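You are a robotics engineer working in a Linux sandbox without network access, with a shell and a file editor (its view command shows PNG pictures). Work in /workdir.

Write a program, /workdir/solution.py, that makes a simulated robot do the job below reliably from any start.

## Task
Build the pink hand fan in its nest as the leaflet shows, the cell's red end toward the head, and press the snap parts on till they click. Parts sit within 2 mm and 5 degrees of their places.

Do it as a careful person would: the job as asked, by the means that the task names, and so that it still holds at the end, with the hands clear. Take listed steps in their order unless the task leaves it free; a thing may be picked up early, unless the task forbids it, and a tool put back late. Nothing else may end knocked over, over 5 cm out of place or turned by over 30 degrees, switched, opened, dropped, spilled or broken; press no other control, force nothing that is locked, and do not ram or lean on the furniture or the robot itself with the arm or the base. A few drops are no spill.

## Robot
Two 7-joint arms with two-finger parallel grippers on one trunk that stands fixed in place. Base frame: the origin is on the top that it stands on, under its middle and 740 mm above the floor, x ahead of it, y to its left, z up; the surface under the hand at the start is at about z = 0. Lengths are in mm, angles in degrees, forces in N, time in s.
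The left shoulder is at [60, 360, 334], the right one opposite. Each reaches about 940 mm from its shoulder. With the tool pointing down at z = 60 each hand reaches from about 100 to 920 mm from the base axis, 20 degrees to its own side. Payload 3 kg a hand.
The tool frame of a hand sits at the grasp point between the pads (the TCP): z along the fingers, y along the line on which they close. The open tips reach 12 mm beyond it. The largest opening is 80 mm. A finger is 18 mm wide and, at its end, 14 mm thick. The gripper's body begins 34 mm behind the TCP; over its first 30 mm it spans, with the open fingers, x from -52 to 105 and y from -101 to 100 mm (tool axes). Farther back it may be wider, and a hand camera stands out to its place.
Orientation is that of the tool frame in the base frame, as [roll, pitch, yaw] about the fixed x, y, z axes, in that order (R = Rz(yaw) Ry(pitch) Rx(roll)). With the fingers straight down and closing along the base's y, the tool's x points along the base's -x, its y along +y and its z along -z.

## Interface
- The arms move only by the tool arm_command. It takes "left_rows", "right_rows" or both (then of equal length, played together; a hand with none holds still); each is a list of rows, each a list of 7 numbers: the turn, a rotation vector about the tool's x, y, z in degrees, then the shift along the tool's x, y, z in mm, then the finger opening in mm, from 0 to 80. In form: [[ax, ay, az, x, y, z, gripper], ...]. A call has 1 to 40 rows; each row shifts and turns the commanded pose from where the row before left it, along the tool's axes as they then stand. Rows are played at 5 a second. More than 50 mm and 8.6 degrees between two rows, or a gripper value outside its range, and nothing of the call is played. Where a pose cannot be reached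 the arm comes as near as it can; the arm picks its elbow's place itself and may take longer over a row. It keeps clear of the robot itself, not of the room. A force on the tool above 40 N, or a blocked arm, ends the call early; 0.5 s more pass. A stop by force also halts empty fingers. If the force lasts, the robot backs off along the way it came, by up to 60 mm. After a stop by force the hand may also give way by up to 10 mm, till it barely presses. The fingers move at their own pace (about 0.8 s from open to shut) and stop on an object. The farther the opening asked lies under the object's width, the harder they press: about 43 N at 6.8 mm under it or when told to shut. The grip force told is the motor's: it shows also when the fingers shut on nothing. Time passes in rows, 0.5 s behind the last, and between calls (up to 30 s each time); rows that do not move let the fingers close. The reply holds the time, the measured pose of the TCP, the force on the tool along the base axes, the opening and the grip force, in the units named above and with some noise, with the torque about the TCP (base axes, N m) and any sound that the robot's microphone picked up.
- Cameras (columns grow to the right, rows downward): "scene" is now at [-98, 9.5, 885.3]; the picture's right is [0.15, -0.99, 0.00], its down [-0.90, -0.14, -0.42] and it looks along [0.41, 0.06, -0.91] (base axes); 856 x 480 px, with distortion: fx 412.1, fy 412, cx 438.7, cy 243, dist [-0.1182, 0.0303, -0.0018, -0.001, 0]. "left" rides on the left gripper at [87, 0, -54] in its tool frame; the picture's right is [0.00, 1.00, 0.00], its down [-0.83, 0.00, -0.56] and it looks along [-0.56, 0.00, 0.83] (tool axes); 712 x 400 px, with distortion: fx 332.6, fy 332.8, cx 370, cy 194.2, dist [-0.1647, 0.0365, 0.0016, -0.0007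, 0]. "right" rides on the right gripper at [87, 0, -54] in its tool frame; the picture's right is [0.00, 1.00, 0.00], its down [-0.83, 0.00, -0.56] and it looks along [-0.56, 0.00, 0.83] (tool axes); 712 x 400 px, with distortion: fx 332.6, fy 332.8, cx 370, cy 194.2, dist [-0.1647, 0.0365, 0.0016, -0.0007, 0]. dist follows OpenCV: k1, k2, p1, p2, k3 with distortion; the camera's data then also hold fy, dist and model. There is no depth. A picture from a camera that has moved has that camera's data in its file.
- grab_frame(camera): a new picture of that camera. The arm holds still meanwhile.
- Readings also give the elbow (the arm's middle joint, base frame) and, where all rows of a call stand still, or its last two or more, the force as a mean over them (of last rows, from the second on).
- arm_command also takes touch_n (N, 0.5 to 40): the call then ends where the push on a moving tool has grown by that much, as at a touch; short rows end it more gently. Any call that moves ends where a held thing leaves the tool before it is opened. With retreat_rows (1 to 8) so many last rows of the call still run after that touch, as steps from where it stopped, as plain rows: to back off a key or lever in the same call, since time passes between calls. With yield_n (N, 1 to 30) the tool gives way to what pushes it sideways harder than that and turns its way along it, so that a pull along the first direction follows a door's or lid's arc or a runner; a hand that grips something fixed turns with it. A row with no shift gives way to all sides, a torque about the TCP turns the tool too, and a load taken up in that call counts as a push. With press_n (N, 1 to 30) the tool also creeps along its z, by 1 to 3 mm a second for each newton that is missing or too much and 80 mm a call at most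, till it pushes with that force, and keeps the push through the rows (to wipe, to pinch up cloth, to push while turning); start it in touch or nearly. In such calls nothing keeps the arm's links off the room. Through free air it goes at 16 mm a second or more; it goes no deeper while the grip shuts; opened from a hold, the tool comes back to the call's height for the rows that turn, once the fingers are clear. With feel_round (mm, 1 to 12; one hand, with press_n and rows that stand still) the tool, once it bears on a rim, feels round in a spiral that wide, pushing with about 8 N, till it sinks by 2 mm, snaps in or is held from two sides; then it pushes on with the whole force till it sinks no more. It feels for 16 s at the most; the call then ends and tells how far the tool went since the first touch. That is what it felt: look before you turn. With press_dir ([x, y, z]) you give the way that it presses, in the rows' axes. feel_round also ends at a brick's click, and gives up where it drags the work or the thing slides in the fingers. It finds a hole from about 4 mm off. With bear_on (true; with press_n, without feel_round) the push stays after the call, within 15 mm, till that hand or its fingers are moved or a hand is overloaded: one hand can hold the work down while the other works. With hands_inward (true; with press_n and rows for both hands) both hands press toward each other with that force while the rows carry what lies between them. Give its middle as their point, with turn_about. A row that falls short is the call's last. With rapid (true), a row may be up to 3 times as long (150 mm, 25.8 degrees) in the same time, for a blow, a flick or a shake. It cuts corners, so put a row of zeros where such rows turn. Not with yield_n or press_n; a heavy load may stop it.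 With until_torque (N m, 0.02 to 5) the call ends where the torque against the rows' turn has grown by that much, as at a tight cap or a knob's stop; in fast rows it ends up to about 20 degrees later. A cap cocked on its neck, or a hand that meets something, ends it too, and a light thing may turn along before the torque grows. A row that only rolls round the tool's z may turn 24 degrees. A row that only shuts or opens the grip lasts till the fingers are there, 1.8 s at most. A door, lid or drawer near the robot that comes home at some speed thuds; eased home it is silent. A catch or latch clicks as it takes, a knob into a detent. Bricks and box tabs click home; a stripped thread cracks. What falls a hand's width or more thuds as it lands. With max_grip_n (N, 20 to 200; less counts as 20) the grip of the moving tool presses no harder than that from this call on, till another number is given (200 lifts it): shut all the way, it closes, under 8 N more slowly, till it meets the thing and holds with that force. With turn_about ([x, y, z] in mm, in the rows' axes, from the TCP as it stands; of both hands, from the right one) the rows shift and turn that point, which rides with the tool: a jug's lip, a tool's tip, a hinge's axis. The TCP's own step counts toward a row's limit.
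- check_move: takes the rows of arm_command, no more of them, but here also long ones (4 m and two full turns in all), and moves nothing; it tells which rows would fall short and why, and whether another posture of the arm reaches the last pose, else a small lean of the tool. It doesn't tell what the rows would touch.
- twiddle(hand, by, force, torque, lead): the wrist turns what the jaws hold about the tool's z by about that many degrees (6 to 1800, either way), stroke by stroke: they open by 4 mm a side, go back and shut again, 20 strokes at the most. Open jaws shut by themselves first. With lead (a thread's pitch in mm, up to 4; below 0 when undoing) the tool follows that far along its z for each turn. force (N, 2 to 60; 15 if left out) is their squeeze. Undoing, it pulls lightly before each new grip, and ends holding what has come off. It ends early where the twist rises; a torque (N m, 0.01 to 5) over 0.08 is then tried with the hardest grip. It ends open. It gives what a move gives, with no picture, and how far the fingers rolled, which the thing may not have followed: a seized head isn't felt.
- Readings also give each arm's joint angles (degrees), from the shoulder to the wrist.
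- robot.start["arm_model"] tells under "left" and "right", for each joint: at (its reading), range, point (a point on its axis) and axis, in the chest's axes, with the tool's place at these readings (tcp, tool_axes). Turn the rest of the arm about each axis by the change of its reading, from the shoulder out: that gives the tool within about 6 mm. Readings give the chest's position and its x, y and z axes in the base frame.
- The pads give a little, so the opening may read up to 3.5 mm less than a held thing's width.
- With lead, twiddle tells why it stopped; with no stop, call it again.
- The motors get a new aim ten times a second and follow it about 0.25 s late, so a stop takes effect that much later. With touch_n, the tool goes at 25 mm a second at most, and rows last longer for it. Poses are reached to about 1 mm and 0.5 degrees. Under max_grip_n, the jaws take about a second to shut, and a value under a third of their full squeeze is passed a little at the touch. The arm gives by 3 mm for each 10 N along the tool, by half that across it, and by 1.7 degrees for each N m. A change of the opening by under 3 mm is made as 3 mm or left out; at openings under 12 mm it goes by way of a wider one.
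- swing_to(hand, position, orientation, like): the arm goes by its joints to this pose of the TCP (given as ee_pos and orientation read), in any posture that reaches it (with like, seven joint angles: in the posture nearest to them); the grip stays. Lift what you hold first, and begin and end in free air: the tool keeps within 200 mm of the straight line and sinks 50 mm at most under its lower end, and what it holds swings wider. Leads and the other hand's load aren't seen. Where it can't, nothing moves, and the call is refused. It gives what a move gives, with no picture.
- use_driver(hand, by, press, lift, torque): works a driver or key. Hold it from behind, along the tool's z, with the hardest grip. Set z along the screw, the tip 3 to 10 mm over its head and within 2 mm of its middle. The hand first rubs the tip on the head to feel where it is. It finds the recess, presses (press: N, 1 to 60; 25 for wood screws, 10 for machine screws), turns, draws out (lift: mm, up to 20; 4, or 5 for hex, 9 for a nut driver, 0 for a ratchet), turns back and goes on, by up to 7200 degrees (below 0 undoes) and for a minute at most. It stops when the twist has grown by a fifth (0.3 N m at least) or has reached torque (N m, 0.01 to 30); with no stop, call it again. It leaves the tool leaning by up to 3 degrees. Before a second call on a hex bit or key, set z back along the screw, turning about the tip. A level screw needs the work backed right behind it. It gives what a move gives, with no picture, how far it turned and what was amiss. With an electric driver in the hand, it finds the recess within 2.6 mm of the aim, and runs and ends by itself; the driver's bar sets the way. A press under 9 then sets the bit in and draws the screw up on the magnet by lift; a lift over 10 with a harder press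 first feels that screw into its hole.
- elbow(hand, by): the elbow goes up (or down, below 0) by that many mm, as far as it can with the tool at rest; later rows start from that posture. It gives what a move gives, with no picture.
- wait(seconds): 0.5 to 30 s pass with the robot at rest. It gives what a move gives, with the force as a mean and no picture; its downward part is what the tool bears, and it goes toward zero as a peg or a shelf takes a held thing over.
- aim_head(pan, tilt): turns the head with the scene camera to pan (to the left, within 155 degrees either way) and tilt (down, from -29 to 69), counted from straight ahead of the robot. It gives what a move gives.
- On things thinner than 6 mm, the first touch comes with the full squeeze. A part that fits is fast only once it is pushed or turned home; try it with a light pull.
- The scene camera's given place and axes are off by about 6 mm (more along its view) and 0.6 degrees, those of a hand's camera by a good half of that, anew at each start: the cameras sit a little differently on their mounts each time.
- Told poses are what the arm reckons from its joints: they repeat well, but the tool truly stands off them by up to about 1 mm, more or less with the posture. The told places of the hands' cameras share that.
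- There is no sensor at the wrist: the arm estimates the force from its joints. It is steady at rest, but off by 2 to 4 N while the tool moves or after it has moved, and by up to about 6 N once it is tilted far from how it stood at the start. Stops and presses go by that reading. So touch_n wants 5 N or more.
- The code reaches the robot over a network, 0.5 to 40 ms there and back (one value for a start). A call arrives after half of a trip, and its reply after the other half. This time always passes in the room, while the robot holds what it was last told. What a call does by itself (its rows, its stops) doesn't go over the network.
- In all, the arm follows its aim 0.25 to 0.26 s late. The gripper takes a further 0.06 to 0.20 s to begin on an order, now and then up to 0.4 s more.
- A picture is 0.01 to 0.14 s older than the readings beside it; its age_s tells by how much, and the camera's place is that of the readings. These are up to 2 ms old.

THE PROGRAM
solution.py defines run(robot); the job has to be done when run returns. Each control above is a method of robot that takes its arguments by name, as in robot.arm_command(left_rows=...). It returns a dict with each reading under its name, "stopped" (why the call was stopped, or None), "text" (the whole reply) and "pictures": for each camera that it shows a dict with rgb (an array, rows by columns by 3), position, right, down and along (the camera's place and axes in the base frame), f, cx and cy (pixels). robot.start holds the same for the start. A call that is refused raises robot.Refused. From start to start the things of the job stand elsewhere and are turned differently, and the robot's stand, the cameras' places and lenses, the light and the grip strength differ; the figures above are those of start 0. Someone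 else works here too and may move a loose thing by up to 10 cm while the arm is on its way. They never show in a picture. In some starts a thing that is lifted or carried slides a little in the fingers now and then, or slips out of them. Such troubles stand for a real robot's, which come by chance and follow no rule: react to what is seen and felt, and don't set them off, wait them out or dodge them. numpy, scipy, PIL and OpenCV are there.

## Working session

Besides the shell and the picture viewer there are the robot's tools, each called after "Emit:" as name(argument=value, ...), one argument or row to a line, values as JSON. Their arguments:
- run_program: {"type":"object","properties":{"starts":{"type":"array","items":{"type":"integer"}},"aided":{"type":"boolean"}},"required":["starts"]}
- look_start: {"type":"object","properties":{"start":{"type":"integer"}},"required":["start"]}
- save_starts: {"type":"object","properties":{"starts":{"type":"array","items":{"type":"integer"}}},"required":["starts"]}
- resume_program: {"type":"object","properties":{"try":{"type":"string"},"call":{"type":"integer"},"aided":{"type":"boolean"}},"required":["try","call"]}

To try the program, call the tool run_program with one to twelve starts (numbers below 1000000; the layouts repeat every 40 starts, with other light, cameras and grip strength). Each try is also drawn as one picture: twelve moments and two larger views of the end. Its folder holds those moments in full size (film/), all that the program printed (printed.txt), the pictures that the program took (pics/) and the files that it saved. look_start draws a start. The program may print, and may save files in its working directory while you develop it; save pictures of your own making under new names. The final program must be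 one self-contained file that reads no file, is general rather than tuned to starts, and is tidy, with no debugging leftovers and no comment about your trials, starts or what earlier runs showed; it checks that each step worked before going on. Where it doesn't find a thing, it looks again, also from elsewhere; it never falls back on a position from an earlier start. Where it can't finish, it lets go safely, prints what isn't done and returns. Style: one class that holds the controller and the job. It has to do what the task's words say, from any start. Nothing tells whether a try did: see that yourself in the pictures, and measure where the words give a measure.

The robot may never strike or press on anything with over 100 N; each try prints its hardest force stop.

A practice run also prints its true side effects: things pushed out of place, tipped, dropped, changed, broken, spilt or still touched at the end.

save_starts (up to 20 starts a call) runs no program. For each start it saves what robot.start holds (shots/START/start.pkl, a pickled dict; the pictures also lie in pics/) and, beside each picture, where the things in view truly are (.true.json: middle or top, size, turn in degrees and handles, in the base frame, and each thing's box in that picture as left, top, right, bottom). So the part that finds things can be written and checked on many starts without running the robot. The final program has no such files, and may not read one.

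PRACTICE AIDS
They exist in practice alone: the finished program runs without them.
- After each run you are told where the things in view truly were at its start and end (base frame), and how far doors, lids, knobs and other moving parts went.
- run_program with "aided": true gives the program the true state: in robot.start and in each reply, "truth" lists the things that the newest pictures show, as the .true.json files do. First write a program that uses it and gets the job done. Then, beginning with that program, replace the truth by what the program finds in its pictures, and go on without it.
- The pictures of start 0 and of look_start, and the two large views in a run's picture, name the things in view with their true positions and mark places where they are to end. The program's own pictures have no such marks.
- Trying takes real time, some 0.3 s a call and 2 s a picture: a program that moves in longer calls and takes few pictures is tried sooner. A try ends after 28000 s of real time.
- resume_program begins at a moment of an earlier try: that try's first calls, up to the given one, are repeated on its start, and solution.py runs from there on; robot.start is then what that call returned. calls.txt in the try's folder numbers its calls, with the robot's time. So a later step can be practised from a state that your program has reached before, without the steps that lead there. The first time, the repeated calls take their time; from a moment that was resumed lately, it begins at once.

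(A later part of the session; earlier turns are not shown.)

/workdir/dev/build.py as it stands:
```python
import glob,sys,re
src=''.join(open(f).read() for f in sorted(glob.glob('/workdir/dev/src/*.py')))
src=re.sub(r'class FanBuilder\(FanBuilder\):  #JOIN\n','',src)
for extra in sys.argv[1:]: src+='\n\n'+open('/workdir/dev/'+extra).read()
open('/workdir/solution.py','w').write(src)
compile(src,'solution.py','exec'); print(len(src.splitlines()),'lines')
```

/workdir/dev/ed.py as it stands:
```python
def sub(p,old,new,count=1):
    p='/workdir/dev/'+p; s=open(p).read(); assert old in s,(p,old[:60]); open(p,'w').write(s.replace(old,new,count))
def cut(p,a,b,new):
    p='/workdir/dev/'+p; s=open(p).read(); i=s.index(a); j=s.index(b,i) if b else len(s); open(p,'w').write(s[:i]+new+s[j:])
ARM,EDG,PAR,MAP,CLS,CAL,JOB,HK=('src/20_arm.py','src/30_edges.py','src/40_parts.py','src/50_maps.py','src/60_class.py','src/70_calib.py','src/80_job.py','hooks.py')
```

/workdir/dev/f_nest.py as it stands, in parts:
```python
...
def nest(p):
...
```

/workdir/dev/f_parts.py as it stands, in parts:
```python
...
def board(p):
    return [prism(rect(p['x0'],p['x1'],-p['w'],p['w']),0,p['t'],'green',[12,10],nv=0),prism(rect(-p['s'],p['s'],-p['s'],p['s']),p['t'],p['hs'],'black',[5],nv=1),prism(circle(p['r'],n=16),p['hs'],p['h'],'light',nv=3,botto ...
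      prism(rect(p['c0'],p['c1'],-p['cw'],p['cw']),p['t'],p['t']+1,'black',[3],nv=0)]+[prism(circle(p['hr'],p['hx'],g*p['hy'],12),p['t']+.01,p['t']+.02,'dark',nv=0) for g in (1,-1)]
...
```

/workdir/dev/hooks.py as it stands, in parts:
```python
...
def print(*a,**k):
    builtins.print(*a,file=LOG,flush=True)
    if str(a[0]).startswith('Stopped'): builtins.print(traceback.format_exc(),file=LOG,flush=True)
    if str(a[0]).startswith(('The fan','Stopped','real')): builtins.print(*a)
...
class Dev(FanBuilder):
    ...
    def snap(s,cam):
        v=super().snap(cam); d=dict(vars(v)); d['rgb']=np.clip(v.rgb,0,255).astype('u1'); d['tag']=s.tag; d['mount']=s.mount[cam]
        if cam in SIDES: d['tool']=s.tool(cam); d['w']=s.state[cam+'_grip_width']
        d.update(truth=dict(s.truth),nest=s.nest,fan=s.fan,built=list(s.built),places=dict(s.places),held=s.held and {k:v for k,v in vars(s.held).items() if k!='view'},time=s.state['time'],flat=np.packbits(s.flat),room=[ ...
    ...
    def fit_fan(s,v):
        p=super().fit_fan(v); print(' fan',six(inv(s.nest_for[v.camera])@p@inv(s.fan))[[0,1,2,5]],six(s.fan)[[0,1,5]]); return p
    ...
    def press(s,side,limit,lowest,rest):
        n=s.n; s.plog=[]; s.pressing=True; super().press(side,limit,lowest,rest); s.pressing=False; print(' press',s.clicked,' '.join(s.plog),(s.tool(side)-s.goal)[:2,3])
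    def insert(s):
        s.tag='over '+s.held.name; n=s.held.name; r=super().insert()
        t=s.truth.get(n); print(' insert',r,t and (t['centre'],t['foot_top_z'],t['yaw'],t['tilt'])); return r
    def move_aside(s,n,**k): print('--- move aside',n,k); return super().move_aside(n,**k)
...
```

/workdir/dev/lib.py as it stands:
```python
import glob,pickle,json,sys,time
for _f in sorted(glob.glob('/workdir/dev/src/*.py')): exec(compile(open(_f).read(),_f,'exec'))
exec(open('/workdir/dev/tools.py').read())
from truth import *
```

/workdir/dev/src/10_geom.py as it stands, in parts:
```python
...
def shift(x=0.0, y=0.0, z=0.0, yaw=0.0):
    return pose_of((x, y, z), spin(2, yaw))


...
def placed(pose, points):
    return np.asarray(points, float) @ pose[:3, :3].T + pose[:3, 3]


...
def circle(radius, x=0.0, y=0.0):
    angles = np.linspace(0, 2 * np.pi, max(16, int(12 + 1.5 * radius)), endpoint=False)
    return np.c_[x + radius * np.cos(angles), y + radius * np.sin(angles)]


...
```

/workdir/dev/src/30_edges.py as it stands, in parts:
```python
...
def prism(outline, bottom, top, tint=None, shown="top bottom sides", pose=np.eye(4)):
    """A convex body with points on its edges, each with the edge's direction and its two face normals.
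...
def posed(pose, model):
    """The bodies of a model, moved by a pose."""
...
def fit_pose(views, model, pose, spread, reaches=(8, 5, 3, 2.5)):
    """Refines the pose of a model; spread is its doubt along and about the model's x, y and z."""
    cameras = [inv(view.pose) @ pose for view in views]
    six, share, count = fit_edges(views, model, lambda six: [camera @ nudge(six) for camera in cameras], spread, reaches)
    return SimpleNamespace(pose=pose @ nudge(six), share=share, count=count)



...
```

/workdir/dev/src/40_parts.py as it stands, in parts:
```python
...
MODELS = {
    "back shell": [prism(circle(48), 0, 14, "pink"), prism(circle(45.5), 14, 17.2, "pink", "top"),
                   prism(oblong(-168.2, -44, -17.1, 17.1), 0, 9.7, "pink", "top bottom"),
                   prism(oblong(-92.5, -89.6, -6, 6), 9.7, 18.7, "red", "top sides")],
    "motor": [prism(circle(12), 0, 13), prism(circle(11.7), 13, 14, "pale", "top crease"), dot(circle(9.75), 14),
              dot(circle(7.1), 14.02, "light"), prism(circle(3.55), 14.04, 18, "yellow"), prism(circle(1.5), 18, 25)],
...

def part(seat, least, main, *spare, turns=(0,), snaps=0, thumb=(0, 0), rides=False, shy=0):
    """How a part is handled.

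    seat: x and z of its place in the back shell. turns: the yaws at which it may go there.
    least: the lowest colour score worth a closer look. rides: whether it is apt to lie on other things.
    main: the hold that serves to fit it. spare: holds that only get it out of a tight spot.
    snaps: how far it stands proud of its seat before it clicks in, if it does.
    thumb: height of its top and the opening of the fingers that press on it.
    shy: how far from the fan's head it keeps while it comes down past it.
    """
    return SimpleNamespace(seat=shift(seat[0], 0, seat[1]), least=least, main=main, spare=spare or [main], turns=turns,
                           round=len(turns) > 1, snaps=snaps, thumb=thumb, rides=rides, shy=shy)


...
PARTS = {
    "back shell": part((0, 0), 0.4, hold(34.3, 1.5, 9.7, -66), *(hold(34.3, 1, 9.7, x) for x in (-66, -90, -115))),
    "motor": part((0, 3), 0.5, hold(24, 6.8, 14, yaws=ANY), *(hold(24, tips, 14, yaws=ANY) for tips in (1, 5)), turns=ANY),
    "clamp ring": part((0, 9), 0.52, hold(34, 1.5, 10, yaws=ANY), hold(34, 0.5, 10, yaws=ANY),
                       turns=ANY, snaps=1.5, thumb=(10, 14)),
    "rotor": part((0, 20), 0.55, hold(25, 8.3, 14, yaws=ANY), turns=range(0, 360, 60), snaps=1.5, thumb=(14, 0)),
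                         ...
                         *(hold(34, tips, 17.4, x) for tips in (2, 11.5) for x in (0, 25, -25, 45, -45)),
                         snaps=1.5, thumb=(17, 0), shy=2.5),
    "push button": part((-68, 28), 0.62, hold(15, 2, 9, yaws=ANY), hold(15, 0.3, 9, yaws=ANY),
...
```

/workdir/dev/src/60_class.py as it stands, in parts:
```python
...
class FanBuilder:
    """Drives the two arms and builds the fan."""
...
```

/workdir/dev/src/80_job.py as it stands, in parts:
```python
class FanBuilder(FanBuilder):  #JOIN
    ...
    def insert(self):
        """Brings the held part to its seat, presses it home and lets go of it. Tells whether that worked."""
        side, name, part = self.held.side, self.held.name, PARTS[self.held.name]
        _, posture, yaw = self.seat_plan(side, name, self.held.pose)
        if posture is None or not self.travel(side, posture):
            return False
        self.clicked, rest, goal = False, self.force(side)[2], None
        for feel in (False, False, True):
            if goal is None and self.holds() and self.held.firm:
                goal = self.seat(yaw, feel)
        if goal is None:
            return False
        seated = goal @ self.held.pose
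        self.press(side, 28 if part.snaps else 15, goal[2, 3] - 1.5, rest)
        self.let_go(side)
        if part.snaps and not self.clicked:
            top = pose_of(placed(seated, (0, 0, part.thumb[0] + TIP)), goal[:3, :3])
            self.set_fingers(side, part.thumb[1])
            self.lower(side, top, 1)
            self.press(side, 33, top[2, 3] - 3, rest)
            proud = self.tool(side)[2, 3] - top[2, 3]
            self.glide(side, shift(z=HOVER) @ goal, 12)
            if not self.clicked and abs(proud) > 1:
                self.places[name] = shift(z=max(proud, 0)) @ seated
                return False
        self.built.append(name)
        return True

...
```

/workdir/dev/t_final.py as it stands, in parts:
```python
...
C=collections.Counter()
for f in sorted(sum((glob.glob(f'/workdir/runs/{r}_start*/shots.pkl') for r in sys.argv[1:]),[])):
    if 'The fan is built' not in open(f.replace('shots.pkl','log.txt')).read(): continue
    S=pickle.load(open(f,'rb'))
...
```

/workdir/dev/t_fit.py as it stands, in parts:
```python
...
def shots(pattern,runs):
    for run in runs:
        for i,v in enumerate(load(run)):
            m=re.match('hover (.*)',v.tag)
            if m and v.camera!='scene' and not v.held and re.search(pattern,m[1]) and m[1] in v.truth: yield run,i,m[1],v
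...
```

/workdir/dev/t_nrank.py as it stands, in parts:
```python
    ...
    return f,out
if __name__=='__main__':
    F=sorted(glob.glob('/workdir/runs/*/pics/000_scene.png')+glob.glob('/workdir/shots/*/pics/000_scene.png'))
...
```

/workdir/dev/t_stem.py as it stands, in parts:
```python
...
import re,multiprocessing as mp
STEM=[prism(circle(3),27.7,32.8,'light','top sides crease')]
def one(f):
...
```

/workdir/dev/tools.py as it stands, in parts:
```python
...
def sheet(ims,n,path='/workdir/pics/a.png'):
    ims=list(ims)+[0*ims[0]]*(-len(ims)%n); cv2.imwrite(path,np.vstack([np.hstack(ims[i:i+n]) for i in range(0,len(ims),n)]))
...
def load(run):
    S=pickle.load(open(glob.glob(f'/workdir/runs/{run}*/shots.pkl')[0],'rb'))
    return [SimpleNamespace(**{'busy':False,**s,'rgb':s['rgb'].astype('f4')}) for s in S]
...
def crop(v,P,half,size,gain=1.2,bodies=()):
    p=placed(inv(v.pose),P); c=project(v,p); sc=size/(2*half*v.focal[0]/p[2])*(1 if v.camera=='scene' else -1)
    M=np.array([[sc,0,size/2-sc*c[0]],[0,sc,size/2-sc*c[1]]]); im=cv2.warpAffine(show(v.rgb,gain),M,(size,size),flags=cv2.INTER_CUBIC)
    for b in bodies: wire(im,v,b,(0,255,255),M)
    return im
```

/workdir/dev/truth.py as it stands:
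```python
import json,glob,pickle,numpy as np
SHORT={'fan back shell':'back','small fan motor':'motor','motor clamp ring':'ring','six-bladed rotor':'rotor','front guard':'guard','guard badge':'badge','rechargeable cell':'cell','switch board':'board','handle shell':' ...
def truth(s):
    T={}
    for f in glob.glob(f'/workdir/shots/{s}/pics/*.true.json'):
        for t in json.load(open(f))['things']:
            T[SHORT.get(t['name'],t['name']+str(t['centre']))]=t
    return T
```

```bash
cd /workdir && for r in 026_start158 036_start265 036_start273 037_start276 038_start289 038_start290 038_start292 038_start293; do echo "## $r"; awk '/===== switch board/{f=1} f' runs/$r/log.txt | grep -E "^ (lower|press|fan|insert)|HEARD|STOP" | cut -c1-140 | sed 's/  */ /g' | tail -12 | grep -vE "insert" ; done | cut -c1-125
```

```text
## 026_start158
 lower -0.3 [[0.0, 0.0, 0.6], [0.3, -0.4, -0.3], [0.7, -0.2, 2.7]] [-1.1 0.5 4.4] 312
 press False -0.3/10 -0.4/12 -0.4/15 -0.4/17 -0.4/4 [ 0.65 -0.06]
 fan [ 0.11 -0.04 0.19 0.03] [ 0.27 0.11 -0.03]
 lower 0.3 [[-0.9, -0.5, -0.2], [-0.2, -0.1, 0.0], [0.1, 0.3, 3.3]] [ 1.1 -1. 0.4] 342
 press True 0.2/3 0.2/6 0.1/9 0.0/11 -0.1/16 -0.1/18 -0.4/22 -1.0/20 -0.9/4 [0.1 0.3]
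 lower -0.1 [[-0.2, 0.3, 0.2], [0.2, -0.0, -0.3], [-0.0, -0.1, 7.9]] [-0.3 -1.2 0. ] 375
 fan [-0.27 -0. 0.03 -0.02] [0.33 0.45 0.01]
 lower 1.1 [[0.1, -0.0, 0.7], [0.3, 0.2, -0.1], [0.6, 0.6, 4.1]] [ 0.2 -0.5 -0.6] 398
 press True 1.0/1 0.9/4 0.8/6 0.6/11 -0.3/12 -0.2/2 [0.85 0.39]
## 036_start265
 fan [-0.08 0.05 0.27 0.05] [-0.17 0.45 0.24]
 lower -0.6 [[0.1, 0.0, 0.1], [0.1, 0.1, -0.3], [0.3, 0.3, 2.4]] [-2.7 0.5 3.3] 351
 press False -0.6/6 -0.6/8 -0.6/11 -0.6/15 -0.6/18 -0.6/20 -0.6/7 [0.11 0.05]
 fan [-0.08 -0.06 0.04 -0.02] [-0.06 0.16 -0.01]
 lower 2.1 [[0.3, 0.1, 0.3], [0.2, -0.2, 0.4], [0.1, -0.2, 5.1]] [-0.3 -0.7 4.5] 381
 press True 2.0/7 2.1/8 2.0/10 1.9/16 1.9/17 1.8/20 0.8/21 0.8/9 [0.29 0.42]
 fan [-0.15 -0.03 0.19 -0.03] [ 0.18 0.34 -0. ]
 lower 1.2 [[-0.1, 0.6, -0.4], [-0.1, 0.3, -0.2], [0.6, 0.9, 4.2]] [-1.6 0.8 3.5] 412
 press True 1.1/4 1.0/6 0.9/8 -0.4/12 -0.3/5 [0.09 0.65]
## 036_start273
 fan [-0.19 -0.14 0.14 -0.1 ] [ 0.12 -0.23 0.06]
 lower -0.2 [[0.6, 0.8, 0.4], [-0.6, -0.2, -0.0], [0.2, 0.6, 2.8]] [-2.1 -1.6 2.2] 318
 press False -0.2/4 -0.2/7 -0.3/10 -0.3/15 -0.1/3 [-0.3 -0.12]
 fan [ 0.16 0.04 0.17 -0.05] [-0.27 -0.11 0.1 ]
 lower 1.0 [[0.4, -0.1, -0.4], [0.4, 0.2, -0.2], [-0.2, -0.2, 4.0]] [-0.5 -1.8 2.6] 346
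 press True 0.9/7 0.9/8 0.7/11 0.7/14 -0.2/15 -0.2/2 [0.12 0.08]
 fan [ 0.02 -0.12 0.18 -0.01] [-0.03 -0.44 0. ]
 lower 0.9 [[-0.3, -0.5, -0.0], [-0.3, -0.1, -0.5], [-0.6, 0.5, 3.9]] [-3.4 -1.3 1. ] 375
 press True 0.4/5 0.1/6 -0.4/10 -1.0/12 -0.6/0 [-0.61 0.21]
## 037_start276
 lower 1.0 [[0.0, 0.2, 0.3], [-0.1, 0.1, 0.5], [-0.3, 0.1, 4.0]] [-0.4 0.5 2.6] 359
 press True 0.9/5 0.9/8 0.8/10 0.8/12 0.7/18 -0.5/18 -0.4/5 [ 0.15 -0.34]
 fan [-0.04 -0.07 0.27 -0.07] [0.14 0.54 0.01]
 lower 4.8 [[0.1, -0.1, -0.1], [-0.3, -0.3, -0.8], [0.4, 0.6, 7.8]] [-2.1 -0.4 1. ] 390
 fan [ 0.01 -0.08 0.17 -0.06] [ 0.24 0.37 -0.01]
 lower 4.9 [[0.3, -0.3, -0.4], [0.0, -0.6, 0.2], [0.5, -0.3, 7.9]] [-0.1 -0.5 1.1] 399
 fan [-0.12 0.06 0.39 -0.02] [0.08 0.45 0. ]
 HEARD snap 408
 lower -0.6 [[0.2, -0.2, -0.0], [-0.4, -0.3, -0.2], [-1.0, -0.1, 2.4]] [-1.2 0.9 0.7] 408
 press True -0.8/0 -0.9/0 [-0.92 -0.23]
## 038_start289
 press False -0.4/3 -0.4/6 -0.5/8 -0.5/13 -0.5/16 -0.4/3 [0.09 0.45]
 fan [0.01 0.14 0.06 0.02] [ 0.29 -0.26 0.03]
 lower 4.0 [[-0.2, -0.3, 0.1], [-0.4, -0.3, 0.1], [-0.2, -0.3, 7.0]] [ 0.8 -1.3 4.3] 352
 fan [ 0.05 0.13 0.15 -0.05] [ 0.33 -0.2 0.05]
 lower 0.9 [[0.3, -0.3, 0.0], [0.1, -0.2, 0.3], [0.2, -0.1, 3.9]] [ 0.5 -1. 2.3] 361
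 press True 0.8/5 0.8/8 0.7/11 0.6/15 0.6/18 0.5/20 -0.2/21 -0.2/7 [0.24 0.38]
 fan [-0.09 -0.11 0.18 -0.1 ] [ 0.36 -0.57 0. ]
 lower 1.0 [[0.7, -0.9, 0.3], [0.1, -0.8, 0.3], [0.5, 0.4, 4.0]] [-1.2 0.7 3.2] 392
 press True 0.9/5 0.7/9 0.6/12 -0.5/12 -0.5/5 [0.53 0.13]
## 038_start290
 lower 0.2 [[0.4, 0.3, -0.4], [-1.0, -0.1, 0.1], [-0.5, 0.1, 3.2]] [-0.1 1.3 3.1] 343
 press False 0.2/6 0.2/9 0.1/12 0.1/19 0.9/2 [-0.17 0.08]
 lower 0.0 [[0.3, -0.3, -0.1], [0.1, 0.4, -0.6], [0.1, -0.1, 8.0]] [0.1 0.6 2.8] 370
 fan [ 0.04 -0.13 0.16 -0.03] [ 0.02 -0.04 0.03]
 lower 1.1 [[0.3, 0.4, -0.7], [0.1, 0.6, 0.5], [0.4, 0.8, 4.1]] [-1. 0.7 2.6] 394
 press True 1.0/5 1.0/8 0.9/10 0.8/15 0.8/17 0.7/20 0.7/23 -0.3/24 -0.3/8 [-0.09 0.68]
 fan [0.08 0.08 0.35 0.03] [-0.45 0.02 -0.01]
 lower 1.2 [[-0.2, -0.1, -0.4], [0.1, -0.3, -0.2], [0.5, 0.3, 4.2]] [-1.3 0.8 3.3] 426
 press True 1.0/4 1.0/6 0.9/8 -0.2/11 -0.1/7 [0.23 0.08]
## 038_start292
 fan [ 0.12 -0.15 0.04 -0.06] [0.64 0.92 0.34]
 lower -0.1 [[0.1, 0.5, -0.2], [-0.3, -1.0, 0.4], [-0.1, 0.1, 2.9]] [1. 0.1 1.2] 323
 press False -0.1/4 -0.1/6 -0.1/9 -0.1/14 -0.1/18 -0.1/4 [ 0.1 -0.43]
 fan [-0.15 -0.26 0.12 0.03] [0.67 0.15 0.09]
 lower 1.2 [[0.2, 0.4, 0.4], [-0.0, 0.1, 0.3], [-0.1, 0.4, 4.2]] [-1.3 1.3 0.2] 352
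 press True 1.1/1 1.0/6 1.0/9 0.9/11 0.8/18 -0.3/19 -0.2/2 [-0.2 0.2]
 fan [ 0.12 -0.32 -0.01 -0.05] [0.47 0.77 0.01]
 lower 1.1 [[0.4, -0.0, 0.3], [0.0, -0.2, 0.3], [0.6, 0.4, 4.1]] [0.4 0.7 0.7] 384
 press True 1.1/3 1.0/6 0.6/8 -0.2/11 -0.3/1 [ 0.2 -0.31]
## 038_start293
 fan [-0.21 0.03 0.05 -0.01] [ 0.05 -0.36 -0.01]
 lower -0.1 [[-0.3, -0.1, -0.2], [-0.4, -0.0, -0.3], [-0.3, -0.0, 2.9]] [0. 0.2 1.4] 340
 press False -0.1/4 -0.1/6 -0.1/8 -0.1/14 -0.2/16 -0.2/18 -0.1/5 [0.03 0.49]
 fan [0.12 0.17 0.26 0.01] [ 0.21 0.04 -0.08]
 lower 0.8 [[-0.2, -0.1, 0.1], [-0.1, -0.1, 0.0], [-0.1, -0.8, 3.8]] [-1.2 0.8 6.2] 372
 press True 0.8/6 0.8/8 0.7/14 0.6/16 0.5/19 -0.3/19 -0.2/6 [-0.16 -0.16]
 fan [ 0.06 -0.05 0.25 -0. ] [ 0.23 -0.09 -0.02]
 lower 0.9 [[-0.2, 0.4, -0.1], [0.3, -0.1, 0.2], [0.6, 0.1, 3.9]] [-0.5 0.1 1.6] 405
 press True 0.8/4 0.7/6 0.4/11 0.4/12 -0.5/14 -0.4/5 [0.45 0.22]
```

```bash
cd /workdir/dev && sed -i "s/'top sides crease'/'top sides'/; s/prism(circle(3),27.7/prism(circle(3),29.5/" t_stem.py && python t_stem.py 026 027 032 033 036 037 038 | cut -c1-210; cat > t_x.py <<'E'
from lib import *
ims=[]
for run in ('038_start290','038_start289','036_start265','036_start273','037_start276','038_start292'):
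    v=[v for v in load(run) if v.tag=='over push button'][-1]
    ims.append(crop(v,placed(v.nest@v.fan,(-68,0,28)),12,300,1.1))
V=pickle.load(open('/workdir/keep/top.pkl','rb'))
L=[v for v in V if v['name']=='handle shell' and v['t']['tilt']>170]
for v in L[:6:2]:
    v=SimpleNamespace(**{**v,'rgb':v['rgb'].astype('f4')}); ims.append(crop(v,np.array(v.t['centre']),65,300,1.1))
sheet(ims,3)
E
python t_x.py
```

```text
73 [ 0.1 -0.2] [-2.4 -1.7 -0.8 -0.4 -0.3 -0.3 -0.3 -0.3 -0.2 -0.2 -0.2 -0.2 -0.2 -0.2 -0.2 -0.1 -0.1 -0.1 -0.1 -0.  -0.  -0.  -0.  -0.  -0.  -0.   0.   0.   0.1  0.1  0.1  0.1  0.1  0.1  0.1  0.1  0.1  0.1  0.2
  0.2  0.2  0.2  0.2  0.2  0.2  0.2  0.2  0.2  0.2  0.2  0.2  0.3  0.3  0.3  0.3  0.3  0.3  0.3  0.3  0.3  0.3  0.3  0.3  0.3  0.4  0.4  0.4  0.4  1.6  1.6  1.6  1.6  1.7] [-1.1 -1.1 -0.8 -0.8 -0.7 -0.7 -0.6 -0
 -0.1 -0.1 -0.1 -0.1 -0.  -0.  -0.  -0.   0.   0.   0.   0.   0.1  0.1  0.1  0.1  0.1  0.2  0.2  0.2  0.2  0.3  0.3  0.3  0.3  0.3  0.3  0.4  0.4  0.4  0.4  0.4  0.5  0.5]
037276 stem [-2.4  0. ] 0.8 cov [-0.1 -0.1] fan [0.4 0.6] [0.1 0.4] (-14, 1, [23.0, 44.0]) 1.0 0 0.8/12 0.7/18 -0.5/18 -0.4/5 [ 0.15 -0.34] r
036273 stem [-1.7 -0.2] 0.8 cov [-0.3  0.1] fan [ 0.1 -0.2] [-0.  -0.4] (-13, 5, [22.0, 44.0]) 1.0 9/8 0.7/11 0.7/14 -0.2/15 -0.2/2 [0.12 0.08] r
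026126 stem [-0.8 -0.3] 0.8 cov [0.4 0.6] fan [-0.1 -0.8] [ 0.2 -0.2] (-13, 0, [24.0, 44.0]) 1.2 True 1.2/2 1.0/8 0.3/9 0.6/0 [-0.24 -0.19] r
027174 stem [-0.4 -0.3] 0.8 cov [-0. -0.] fan [0.3 0.4] [0.3 0.3] (-13, 0, [24.0, 44.0]) 0.9 /13 0.6/16 0.5/18 -0.2/19 -0.1/4 [0.62 0.19] r
037277 stem [-0.3  0.1] 0.9 cov [-0.1 -0. ] fan [ 0.5 -0. ] [0.4 0.4] (-13, 0, [24.0, 44.0]) 1.3 /13 0.9/16 0.8/18 -0.2/19 -0.1/4 [0.03 0.15] r
026153 stem [-0.3 -0.2] 0.8 cov [-0.1 -0.1] fan [0.4 0.7] [0.4 0.7] (-13, 0, [24.0, 44.0]) 1.4  1.2/6 1.2/9 1.0/14 0.1/16 0.2/1 [0.01 0.2 ] r
037286 stem [-0.3 -0.1] 0.8 cov [-0.2  0.3] fan [-0.1  0.2] [0.2 0.2] (-13, 0, [24.0, 44.0]) 1.0 /11 0.7/13 0.6/17 -0.4/25 1.4/-2 [0.31 0.13] r
038297 stem [0.1 0. ] 0.8 cov [-0.1  0. ] fan [-0.2 -0.5] [0.1 0.5] (-12, 0, [24.0, 44.0]) 1.0 /13 0.7/15 0.6/17 -0.4/18 -0.3/3 [0.22 0.39] r
027147 stem [0.1 0.3] 0.9 cov [-0.1 -0.7] fan [0.2 0.8] [-0.  1.] (-12, 0, [24.0, 44.0]) 1.1 /5 1.0/8 0.9/12 -0.4/15 0.0/-1 [ 0.22 -0.41] l
038295 stem [0.2 0.3] 0.8 cov [-0.2  0.1] fan [-0.5 -0.4] [ 0.4 -0.4] (-12, 0, [24.0, 44.0]) 1.2 8 1.0/11 0.8/16 -0.2/16 -0.1/4 [ 0.26 -0.13] l
033209 stem [ 0.4 -0.6] 0.9 cov [-0.2  0.1] fan [0.1 0.6] [0.5 0.1] (-12, 0, [24.0, 44.0]) 1.2 2 0.8/16 0.8/18 -0.2/19 -0.1/3 [-0.28 -0.29] l
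026157 stem [ 0.4 -0.4] 0.8 cov [-0.2  0.1] fan [ 0.7 -0.1] [0.5 0.3] (-12, 0, [24.0, 44.0]) 1.1 .0/6 0.9/8 0.8/13 0.0/15 0.1/2 [-0.06 -0.25] r
036265 stem [1.6 0.5] 0.8 cov [-0.2  0.1] fan [-0.2  0.4] [0.2 0.4] (-10, 1, [24.0, 44.0]) 2.1 .9/16 1.9/17 1.8/20 0.8/21 0.8/9 [0.29 0.42] r
026158 stem [1.6 0.4] 0.8 cov [-0.2  0.4] fan [-0.  -0.2] [0.4 0.4] (-10, 2, [23.0, 44.0]) 0.3 /16 -0.1/18 -0.4/22 -1.0/20 -0.9/4 [0.1 0.3] r
032202 stem [ 1.6 -0.8] 0.9 cov [-0.2 -0.3] fan [ 0.4 -0.1] [0.5 0. ] (-11, 1, [23.0, 44.0]) 1.1 0 0.9/15 0.8/17 -0.0/18 -0.0/4 [-0.16 -0.15] l
038290 stem [ 1.6 -0.3] 0.9 cov [-0.2  0.4] fan [-0.2  0.1] [-0.5  0. ] (-10, 2, [23.0, 44.0]) 1.1 7 0.7/20 0.7/23 -0.3/24 -0.3/8 [-0.09  0.68] r
038289 stem [1.7 0. ] 0.8 cov [-0.1  0.2] fan [ 0.2 -0.7] [ 0.3 -0.5] (-10, 1, [23.0, 44.0]) 0.9 /15 0.6/18 0.5/20 -0.2/21 -0.2/7 [0.24 0.38] r
```

View /workdir/pics/a.png

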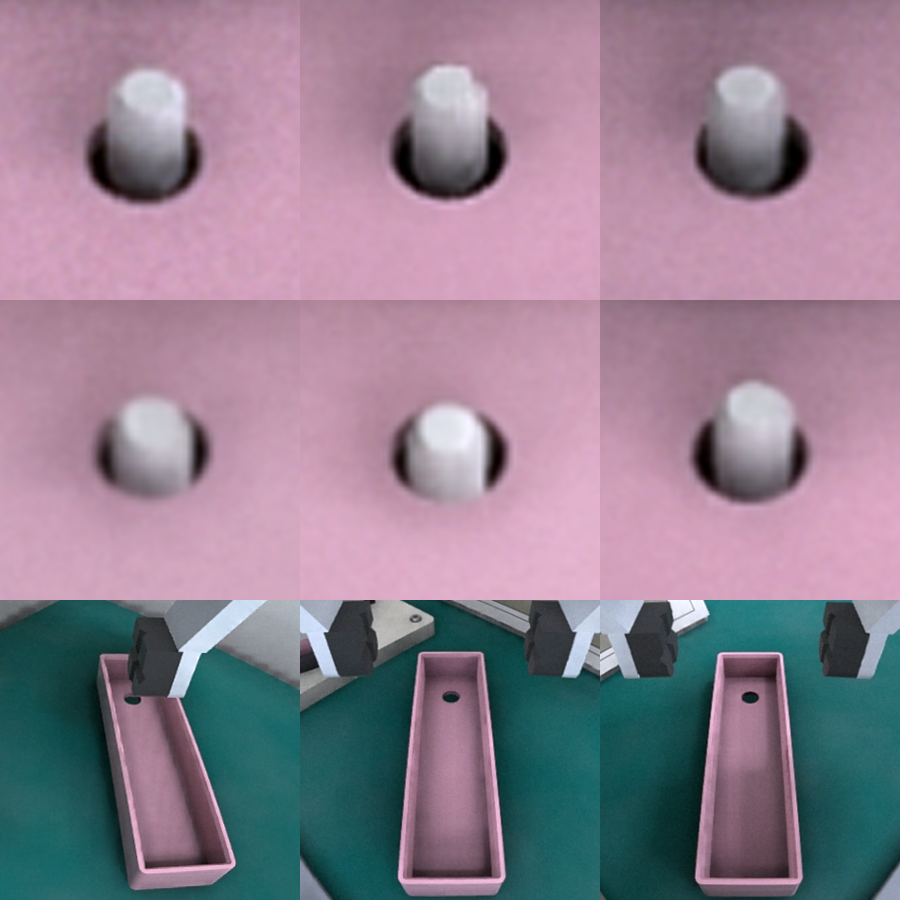

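```bash
cd /workdir; cat dev/mkresume.py; cut -c1-200 dev/resume.py | tail -25; python - <<'E'
import pickle
S=pickle.load(open('/workdir/runs/038_start290/shots.pkl','rb'))
print([(i,s['tag'],s['time']) for i,s in enumerate(S)][-9:])
E
grep -n "grab_frame" runs/038_start290/calls.txt | tail -7
```

```text
"""mkresume.py RUN TAG [K] [STOP_AFTER]: hook that restores the state at the K-th shot with that tag and goes on"""
from lib import *
S=load(sys.argv[1]); k=int(sys.argv[3]) if len(sys.argv)>3 else 0; i=[i for i,v in enumerate(S) if v.tag==sys.argv[2]][k]; v=S[i]
last=sys.argv[4] if len(sys.argv)>4 else 'push button'
mount={c:[u for u in S[:i+1] if u.camera==c][-1].mount.tolist() for c in ('left','right','scene')}
log=open(glob.glob(f'/workdir/runs/{sys.argv[1]}*/log.txt')[0]).read()
import re
gains={m[1]:[float(x) for x in m[2].split()] for m in re.finditer(r'calib (\w+) .*\[([^\]]*)\] [\d.]+\n',log)}
open('resume.py','w').write(f'''
class Resumed(Dev):
    def get_bearings(s):
        s.mount={{c:np.array(m) for c,m in {mount}.items()}}; s.gains.update({{c:np.array(g) for c,g in {gains}.items()}})
        s.nest=np.array({v.nest.tolist()}); s.nest_for={{c:np.array(m) for c,m in { {c:m.tolist() for c,m in v.nest_for.items()} }.items()}}; s.fan=np.array({v.fan.tolist()}); s.built={v.built}
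        s.opening={{c:float(min(80,round(s.state[c+'_grip_width']))) for c in SIDES}}
        s.places={{n:np.array(p) for n,p in { {n:p.tolist() for n,p in v.places.items()} }.items()}}
        s.room=[solid(np.array(c)) for c in {[b.corners.round(1).tolist() for b in v.room]}]; s.leaflet=np.array({v.leaflet.tolist()})
        for c in SIDES: s.park(c)
        view=s.snap('scene'); s.find_nest(view,s.nest[:3,3],50)
    def rise(s,side): pass
    def calibrate(s,side): pass
    def clear_the_way(s): PREPARE(s)
    def install(s,n):
        if n not in s.built and list(PARTS).index(n)<=list(PARTS).index({last!r}): super().install(n)
def PREPARE(s): pass
def run(robot):
    start=dict(robot.start); pics={{}}
    for c in ('left','right','scene'):
        r=robot.grab_frame(camera=c); pics.update(r['pictures']); start.update(r)
    start['pictures']=pics
    class R:
        def __getattr__(s,k): return start if k=='start' else getattr(robot,k)
    x=Resumed(R()); t=time.time()
    try: x.build()
    finally: pickle.dump(x.shots,open('shots.pkl','wb')); print('real',round(time.time()-t),'cpu',round(time.process_time()))
''')
print(v.built,v.time,gains)
class Resumed(Dev):
    def get_bearings(s):
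        s.mount={c:np.array(m) for c,m in {'left': [[-0.0004662957826321067, -0.8263134855458677, -0.5632102681710289, 85.51000463336584], [0.9999998275431778, -0.00018421448411725966, -0.000557654587
        s.nest=np.array([[0.9999974255628735, 0.0022382827614984774, 0.00037277057936700394, 413.201163141168], [-0.002238256530468158, 0.9999974925965065, -7.077007810285872e-05, 329.7208433533673], 
        s.opening={c:float(min(80,round(s.state[c+'_grip_width']))) for c in SIDES}
        s.places={n:np.array(p) for n,p in {'front guard': [[0.9999999995950827, -2.0264133170721208e-07, -2.8456870826538094e-05, 376.26575200013673], [2.011424470656587e-07, 0.9999999986128023, -5.2
        s.room=[solid(np.array(c)) for c in [[[54.0, 0.0, 0.0], [53.9, 3.6, 0.0], [53.5, 7.3, 0.0], [52.9, 10.9, 0.0], [52.0, 14.4, 0.0], [50.9, 17.9, 0.0], [49.6, 21.3, 0.0], [48.1, 24.6, 0.0], [46.3
        for c in SIDES: s.park(c)
        view=s.snap('scene'); s.find_nest(view,s.nest[:3,3],50)
    def rise(s,side): pass
    def calibrate(s,side): pass
    def clear_the_way(s): PREPARE(s)
    def install(s,n):
        if n not in s.built and list(PARTS).index(n)<=list(PARTS).index('front guard'): super().install(n)
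def PREPARE(s): s.slipped={'rotor'}
def run(robot):
    start=dict(robot.start); pics={}
    for c in ('left','right','scene'):
        r=robot.grab_frame(camera=c); pics.update(r['pictures']); start.update(r)
    start['pictures']=pics
    class R:
        def __getattr__(s,k): return start if k=='start' else getattr(robot,k)
    x=Resumed(R()); t=time.time()
    try: x.build()
    finally: pickle.dump(x.shots,open('shots.pkl','wb')); print('real',round(time.time()-t),'cpu',round(time.process_time()))
[(37, 'gripped switch board', 439.5), (38, 'over switch board', 446.0), (39, 'hover handle shell', 472.5), (40, 'hover handle shell', 502.4), (41, 'gripped handle shell', 510.3), (42, 'over handle shell', 515.9), (43, 'hover push button', 539.2), (44, 'gripped push button', 548.0), (45, 'over push button', 553.1)]
378:378 472.5 s grab_frame
400:400 502.4 s grab_frame
408:408 510.3 s grab_frame
414:414 515.9 s grab_frame
435:435 539.2 s grab_frame
443:443 548.0 s grab_frame
448:448 553.1 s grab_frame
```

```bash
cd /workdir && sed -n 414,433p runs/038_start290/calls.txt | tr '\n' ';'; grep -n "grip handle" runs/038_start290/log.txt | tail -1 | cut -c1-60; cat > solution.py <<'E'
import numpy as np
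def run(robot):
    side='right' if robot.start['right_grip_width']<50 and robot.start['right_ee_pos'][2]<100 else 'left'
    def cmd(rows,**k): return robot.arm_command(**{side+'_rows':rows},**k)
    def look(tag):
        robot.wait(seconds=0.5); r=robot.grab_frame(camera=side)
        print(tag,[(t['name'][-10:],t['centre'],t['tilt'],t['foot_top_z']) for t in r['truth'] if t['name'] in('switch board','fan back shell','handle shell')])
    print(robot.start[side+'_force'],robot.start[side+'_ee_pos'],robot.start.get('heard'))
    f=robot.start[side+'_force'][2]
    cmd([[0,0,0,0,0,-max(0,f-3)/3.2,0]]); cmd([[0,0,0,0,0,0,45]])
    cmd([[0,0,0,0,0,-12,45]]*3+[[0,0,0,0,0,-12,45]]); look('after release')
E
```

```text
414 515.9 s grab_frame;415 516.7 s check_move;416 517.4 s arm_command;417 518.7 s arm_command;418 519.8 s arm_command;419 520.7 s arm_command;420 523.4 s arm_command;421 524.0 s arm_command;422 524.8 s arm_command;423 525.5 s arm_command;424 526.2 s arm_command;425 526.9 s arm_command;426 527.6 s arm_command;427 528.3 s arm_command;428 529.0 s arm_command;429 529.7 s arm_command;430 531.5 s arm_command;431 533.0 s arm_command;432 535.3 s arm_command;433 538.2 s swing_to;128: grip handle shell ('right', 22, 'direct', 49, 46, 0, ''
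```

Emit:
resume_program(
  try="038_start290",
  call=428,
  aided=true,
)

```text
start 290: the program ran to its end; ended at 530 s after 5 calls; force stops 0; side effects: none; picture: runs/039_start290/film.png
truly, at the start (base frame, mm): fan back shell middle [307.0, 236.0, 10.0], turned -82.0 degrees; small fan motor middle [357.0, -206.0, 13.0], turned -144.0 degrees; switch board middle [307.0, -262.0, 10.0], turned -88.0 degrees; motor clamp ring middle [392.0, -24.0, 5.0], turned -104.0 degrees; six-bladed rotor middle [42.0, -204.0, 7.0], turned -46.0 degrees; front guard middle [373.0, 409.0, 16.0], turned -30.0 degrees; guard badge middle [113.0, 25.0, 5.0], turned -159.0 degrees; rechargeable cell middle [361.0, -86.0, 9.0], turned -43.0 degrees; handle shell middle [27.0, 206.0, 9.0], turned 10.0 degrees; push button middle [381.0, -279.0, 5.0], turned 60.0 degrees; hand fan leaflet middle [556.0, 70.0, 133.0], turned -88.0 degrees; unfinished fan middle [331.0, -413.0, 34.0], turned -93.0 degrees; unfinished fan middle [416.0, -497.0, 34.0], turned -87.0 degrees; cell rest middle [238.0, -85.0, 9.0], turned -90.0 degrees
truly, at the end (base frame, mm): fan back shell middle [304.0, 80.0, 20.0], turned -90.0 degrees; switch board middle [292.0, 81.0, 34.0], turned -90.0 degrees; motor clamp ring middle [364.0, 80.0, 24.0], turned -144.0 degrees; six-bladed rotor middle [364.0, 80.0, 37.0], turned 89.0 degrees; front guard middle [364.0, 80.0, 40.0], turned -90.0 degrees; guard badge middle [364.0, 80.0, 53.0], turned -53.0 degrees; rechargeable cell middle [238.0, 80.0, 24.0], turned -90.0 degrees; handle shell middle [255.0, 80.0, 29.0], turned -90.0 degrees; push button middle [381.0, -279.0, 5.0], turned 60.0 degrees; cell rest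 middle [238.0, -85.0, 9.0], turned -90.0 degrees; hand fan leaflet middle [556.0, 70.0, 133.0], turned -88.0 degrees
[-6.8, -6.0, 24.5] [254.0, 80.9, 37.0] snap
after release [('back shell', [304.0, 80.0, 20.0], 0, [10.0, 30.0]), ('itch board', [292.0, 81.0, 34.0], 0, [24.0, 44.0]), ('ndle shell', [255.0, 80.0, 29.0], 0, [20.0, 38.0])]
```

```bash
cd /workdir && cat > solution.py <<'E'
import numpy as np
def run(robot):
    side='right'
    def look(tag):
        robot.wait(seconds=0.5); r=robot.grab_frame(camera=side)
        print(tag,[(t['name'][-10:],t['centre'],t['tilt'],t['foot_top_z']) for t in r['truth'] if t['name'] in('switch board','fan back shell','handle shell')])
    print(robot.start[side+'_force'],robot.start[side+'_ee_pos'],robot.start.get('heard'))
    look('now')
E
```

```text
(no output)
```

Emit:
resume_program(
  try="038_start290",
  call=431,
  aided=true,
)

```text
start 290: the program ran to its end; ended at 530 s after 2 calls; force stops 0; side effects: none; picture: runs/040_start290/film.png
truly, at the start (base frame, mm): fan back shell middle [307.0, 236.0, 10.0], turned -82.0 degrees; small fan motor middle [357.0, -206.0, 13.0], turned -144.0 degrees; switch board middle [307.0, -262.0, 10.0], turned -88.0 degrees; motor clamp ring middle [392.0, -24.0, 5.0], turned -104.0 degrees; six-bladed rotor middle [42.0, -204.0, 7.0], turned -46.0 degrees; front guard middle [373.0, 409.0, 16.0], turned -30.0 degrees; guard badge middle [113.0, 25.0, 5.0], turned -159.0 degrees; rechargeable cell middle [361.0, -86.0, 9.0], turned -43.0 degrees; handle shell middle [27.0, 206.0, 9.0], turned 10.0 degrees; push button middle [381.0, -279.0, 5.0], turned 60.0 degrees; hand fan leaflet middle [556.0, 70.0, 133.0], turned -88.0 degrees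; unfinished fan middle [331.0, -413.0, 34.0], turned -93.0 degrees; unfinished fan middle [416.0, -497.0, 34.0], turned -87.0 degrees; cell rest middle [238.0, -85.0, 9.0], turned -90.0 degrees
truly, at the end (base frame, mm): fan back shell middle [304.0, 80.0, 20.0], turned -90.0 degrees; switch board middle [292.0, 81.0, 34.0], turned -90.0 degrees; six-bladed rotor middle [364.0, 80.0, 37.0], turned 89.0 degrees; front guard middle [364.0, 80.0, 40.0], turned -90.0 degrees; guard badge middle [364.0, 80.0, 53.0], turned -53.0 degrees; handle shell middle [255.0, 80.0, 29.0], turned -90.0 degrees; push button middle [381.0, -279.0, 5.0], turned 60.0 degrees; cell rest middle [238.0, -85.0, 9.0], turned -90.0 degrees; hand fan leaflet middle [556.0, 70.0, 133.0], turned -88.0 degrees
[-1.4, 0.4, 2.1] [254.0, 80.3, 85.1] None
now [('back shell', [304.0, 80.0, 20.0], 0, [10.0, 30.0]), ('itch board', [292.0, 81.0, 34.0], 0, [24.0, 44.0]), ('ndle shell', [255.0, 80.0, 29.0], 0, [20.0, 38.0])]
```

```bash
cd /workdir && python - <<'E'
import pickle
for r in '026_start158 036_start265 036_start273 037_start276 038_start289 038_start290 032_start202'.split():
    S=pickle.load(open(f'runs/{r}/shots.pkl','rb')); i=max(k for k,s in enumerate(S) if s['tag']=='over switch board')
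    print(r,' | '.join('%s %d/%d t%d c%d'%(s['tag'].replace('handle shell','C').replace('push button','B'),s['truth']['back shell']['centre'][0],s['truth']['switch board']['centre'][0]-s['truth']['back shell']['centre'][0],s['truth']['switch board']['tilt'],s['truth']['handle shell']['centre'][2]) for s in S[i+1:])[:330])
E
cat runs/040_start290/calls.txt | tail -4
```

```text
026_start158 hover C 353/-12 t0 c9 | gripped C 353/-12 t0 c10 | over C 353/-12 t0 c80 | hover B 353/-10 t2 c29 | hover B 353/-10 t2 c29 | hover B 353/-10 t2 c29 | gripped B 353/-10 t2 c29 | over B 353/-10 t2 c29
036_start265 hover C 353/-12 t0 c9 | gripped C 353/-12 t0 c9 | over C 353/-12 t0 c75 | hover B 353/-10 t1 c29 | gripped B 353/-10 t1 c29 | over B 353/-10 t1 c29
036_start273 hover C 353/-13 t0 c9 | gripped C 353/-13 t0 c9 | over C 353/-13 t0 c79 | hover B 353/-13 t5 c29 | gripped B 353/-13 t5 c29 | over B 353/-13 t5 c29
037_start276 hover C 354/-13 t0 c9 | gripped C 354/-13 t0 c9 | over C 354/-13 t0 c79 | hover B 353/-14 t1 c29 | gripped B 353/-14 t1 c29 | over B 353/-14 t1 c29 | over B 353/-14 t1 c29 | over B 353/-14 t1 c29
038_start289 hover C 353/-12 t0 c9 | hover C 353/-12 t0 c9 | hover C 353/-12 t0 c9 | gripped C 353/-12 t0 c9 | over C 353/-12 t0 c79 | over C 353/-12 t0 c76 | hover B 353/-10 t1 c29 | gripped B 353/-10 t1 c29 | over B 353/-10 t1 c29
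038_start290 hover C 303/-12 t0 c9 | hover C 303/-12 t0 c9 | gripped C 303/-12 t0 c9 | over C 303/-12 t0 c79 | hover B 302/-10 t2 c29 | gripped B 302/-10 t2 c29 | over B 302/-10 t2 c29
032_start202 hover C 354/-12 t0 c9 | gripped C 354/-12 t0 c9 | over C 354/-12 t0 c79 | hover B 354/-11 t1 c29 | gripped B 354/-11 t1 c29 | over B 354/-11 t1 c29
430 527.6 s arm_command
431 529.1 s arm_command
432 530.1 s wait
433 530.1 s grab_frame
```

```bash
cd /workdir && cat > /tmp/e.py <<'E'
from ed import *
sub(PAR,'thumb=(0, 0), rides=False, shy=0):','thumb=(0, 0), rides=False, shy=0, jolts=False):')
sub(PAR,'''    shy: how far from the fan's head it keeps while it comes down past it.
''','''    shy: how far from the fan's head it keeps while it comes down past it.
    jolts: whether it is let go before it is pressed home, so that its click doesn't jolt the loose board.
''')
sub(PAR,'rides=rides, shy=shy)','rides=rides, shy=shy, jolts=jolts)')
sub(PAR,'thumb=(17, 0), shy=2.5)','thumb=(17, 0), shy=2.5, jolts=True)')
sub(JOB,'''        self.press(side, 28 if part.snaps else 15, goal[2, 3] - 1.5, rest)
''','''        if not part.jolts:
            self.press(side, 28 if part.snaps else 15, goal[2, 3] - 1.5, rest)
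''')
sub(HK,'''n=s.held.name; r=super().insert()
''','''n=s.held.name; side=s.held.side; r=super().insert()
        if r and n=='push button': s.tag='final'; s.snap(side)
''')
E
dev/ee; python dev/build.py hooks.py; cat > dev/t_stem.py <<'E'
"""t_stem.py RUNS: offset of the switch's stem (after the cover) and of the button (at the end) from their places"""
from lib import *
import re,multiprocessing as mp
STEM=[prism(circle(3),29.5,32.8,'light','top sides')]
def one(f):
    log=open(f.replace('shots.pkl','log.txt')).read()
    if 'The fan is built' not in log: return
    S=[SimpleNamespace(**s) for s in pickle.load(open(f,'rb'))]; out=[]
    for tag,model in (('over push button',posed(shift(-68),STEM)),('final',posed(PARTS['push button'].seat,MODELS['push button']))):
        L=[s for s in S if s.tag==tag]
        if not L: out.append(np.zeros(2)); continue
        v=L[-1]; v.rgb=v.rgb.astype('f4'); b=FanBuilder.__new__(FanBuilder); b.built=v.built; b.nest_for=v.nest_for; b.fan=v.fan
        if v.held: v.covers=v.covers+posed(inv(v.mount)@v.held['pose'],MODELS[v.held['name']])
        p=b.fit_fan(v)
        cov=fit_pose([v],posed(PARTS['handle shell'].seat,MODELS['handle shell'][:1]),p,[1,1,.02,.01,.01,.5],(4,2.5,2.5))
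        st=fit_pose([v],model,cov.pose,[2,2,.02,.01,.01,.01],(6,4,2.5,2.5)); out.append((inv(cov.pose)@st.pose)[:2,3])
    return f.split('/')[3][9:],*out
if __name__=='__main__':
    F=sorted(sum((glob.glob(f'/workdir/runs/{r}_start*/shots.pkl') for r in sys.argv[1:]),[]))
    R=[r for r in mp.Pool(2).map(one,F,1) if r]; np.set_printoptions(precision=1)
    print([r[0] for r in R])
    for k,n in ((1,'stem'),(2,'button')): print(n,'x',np.array([r[k][0] for r in R]),'y',np.array([r[k][1] for r in R]))
E
```

```text
1846 lines
```

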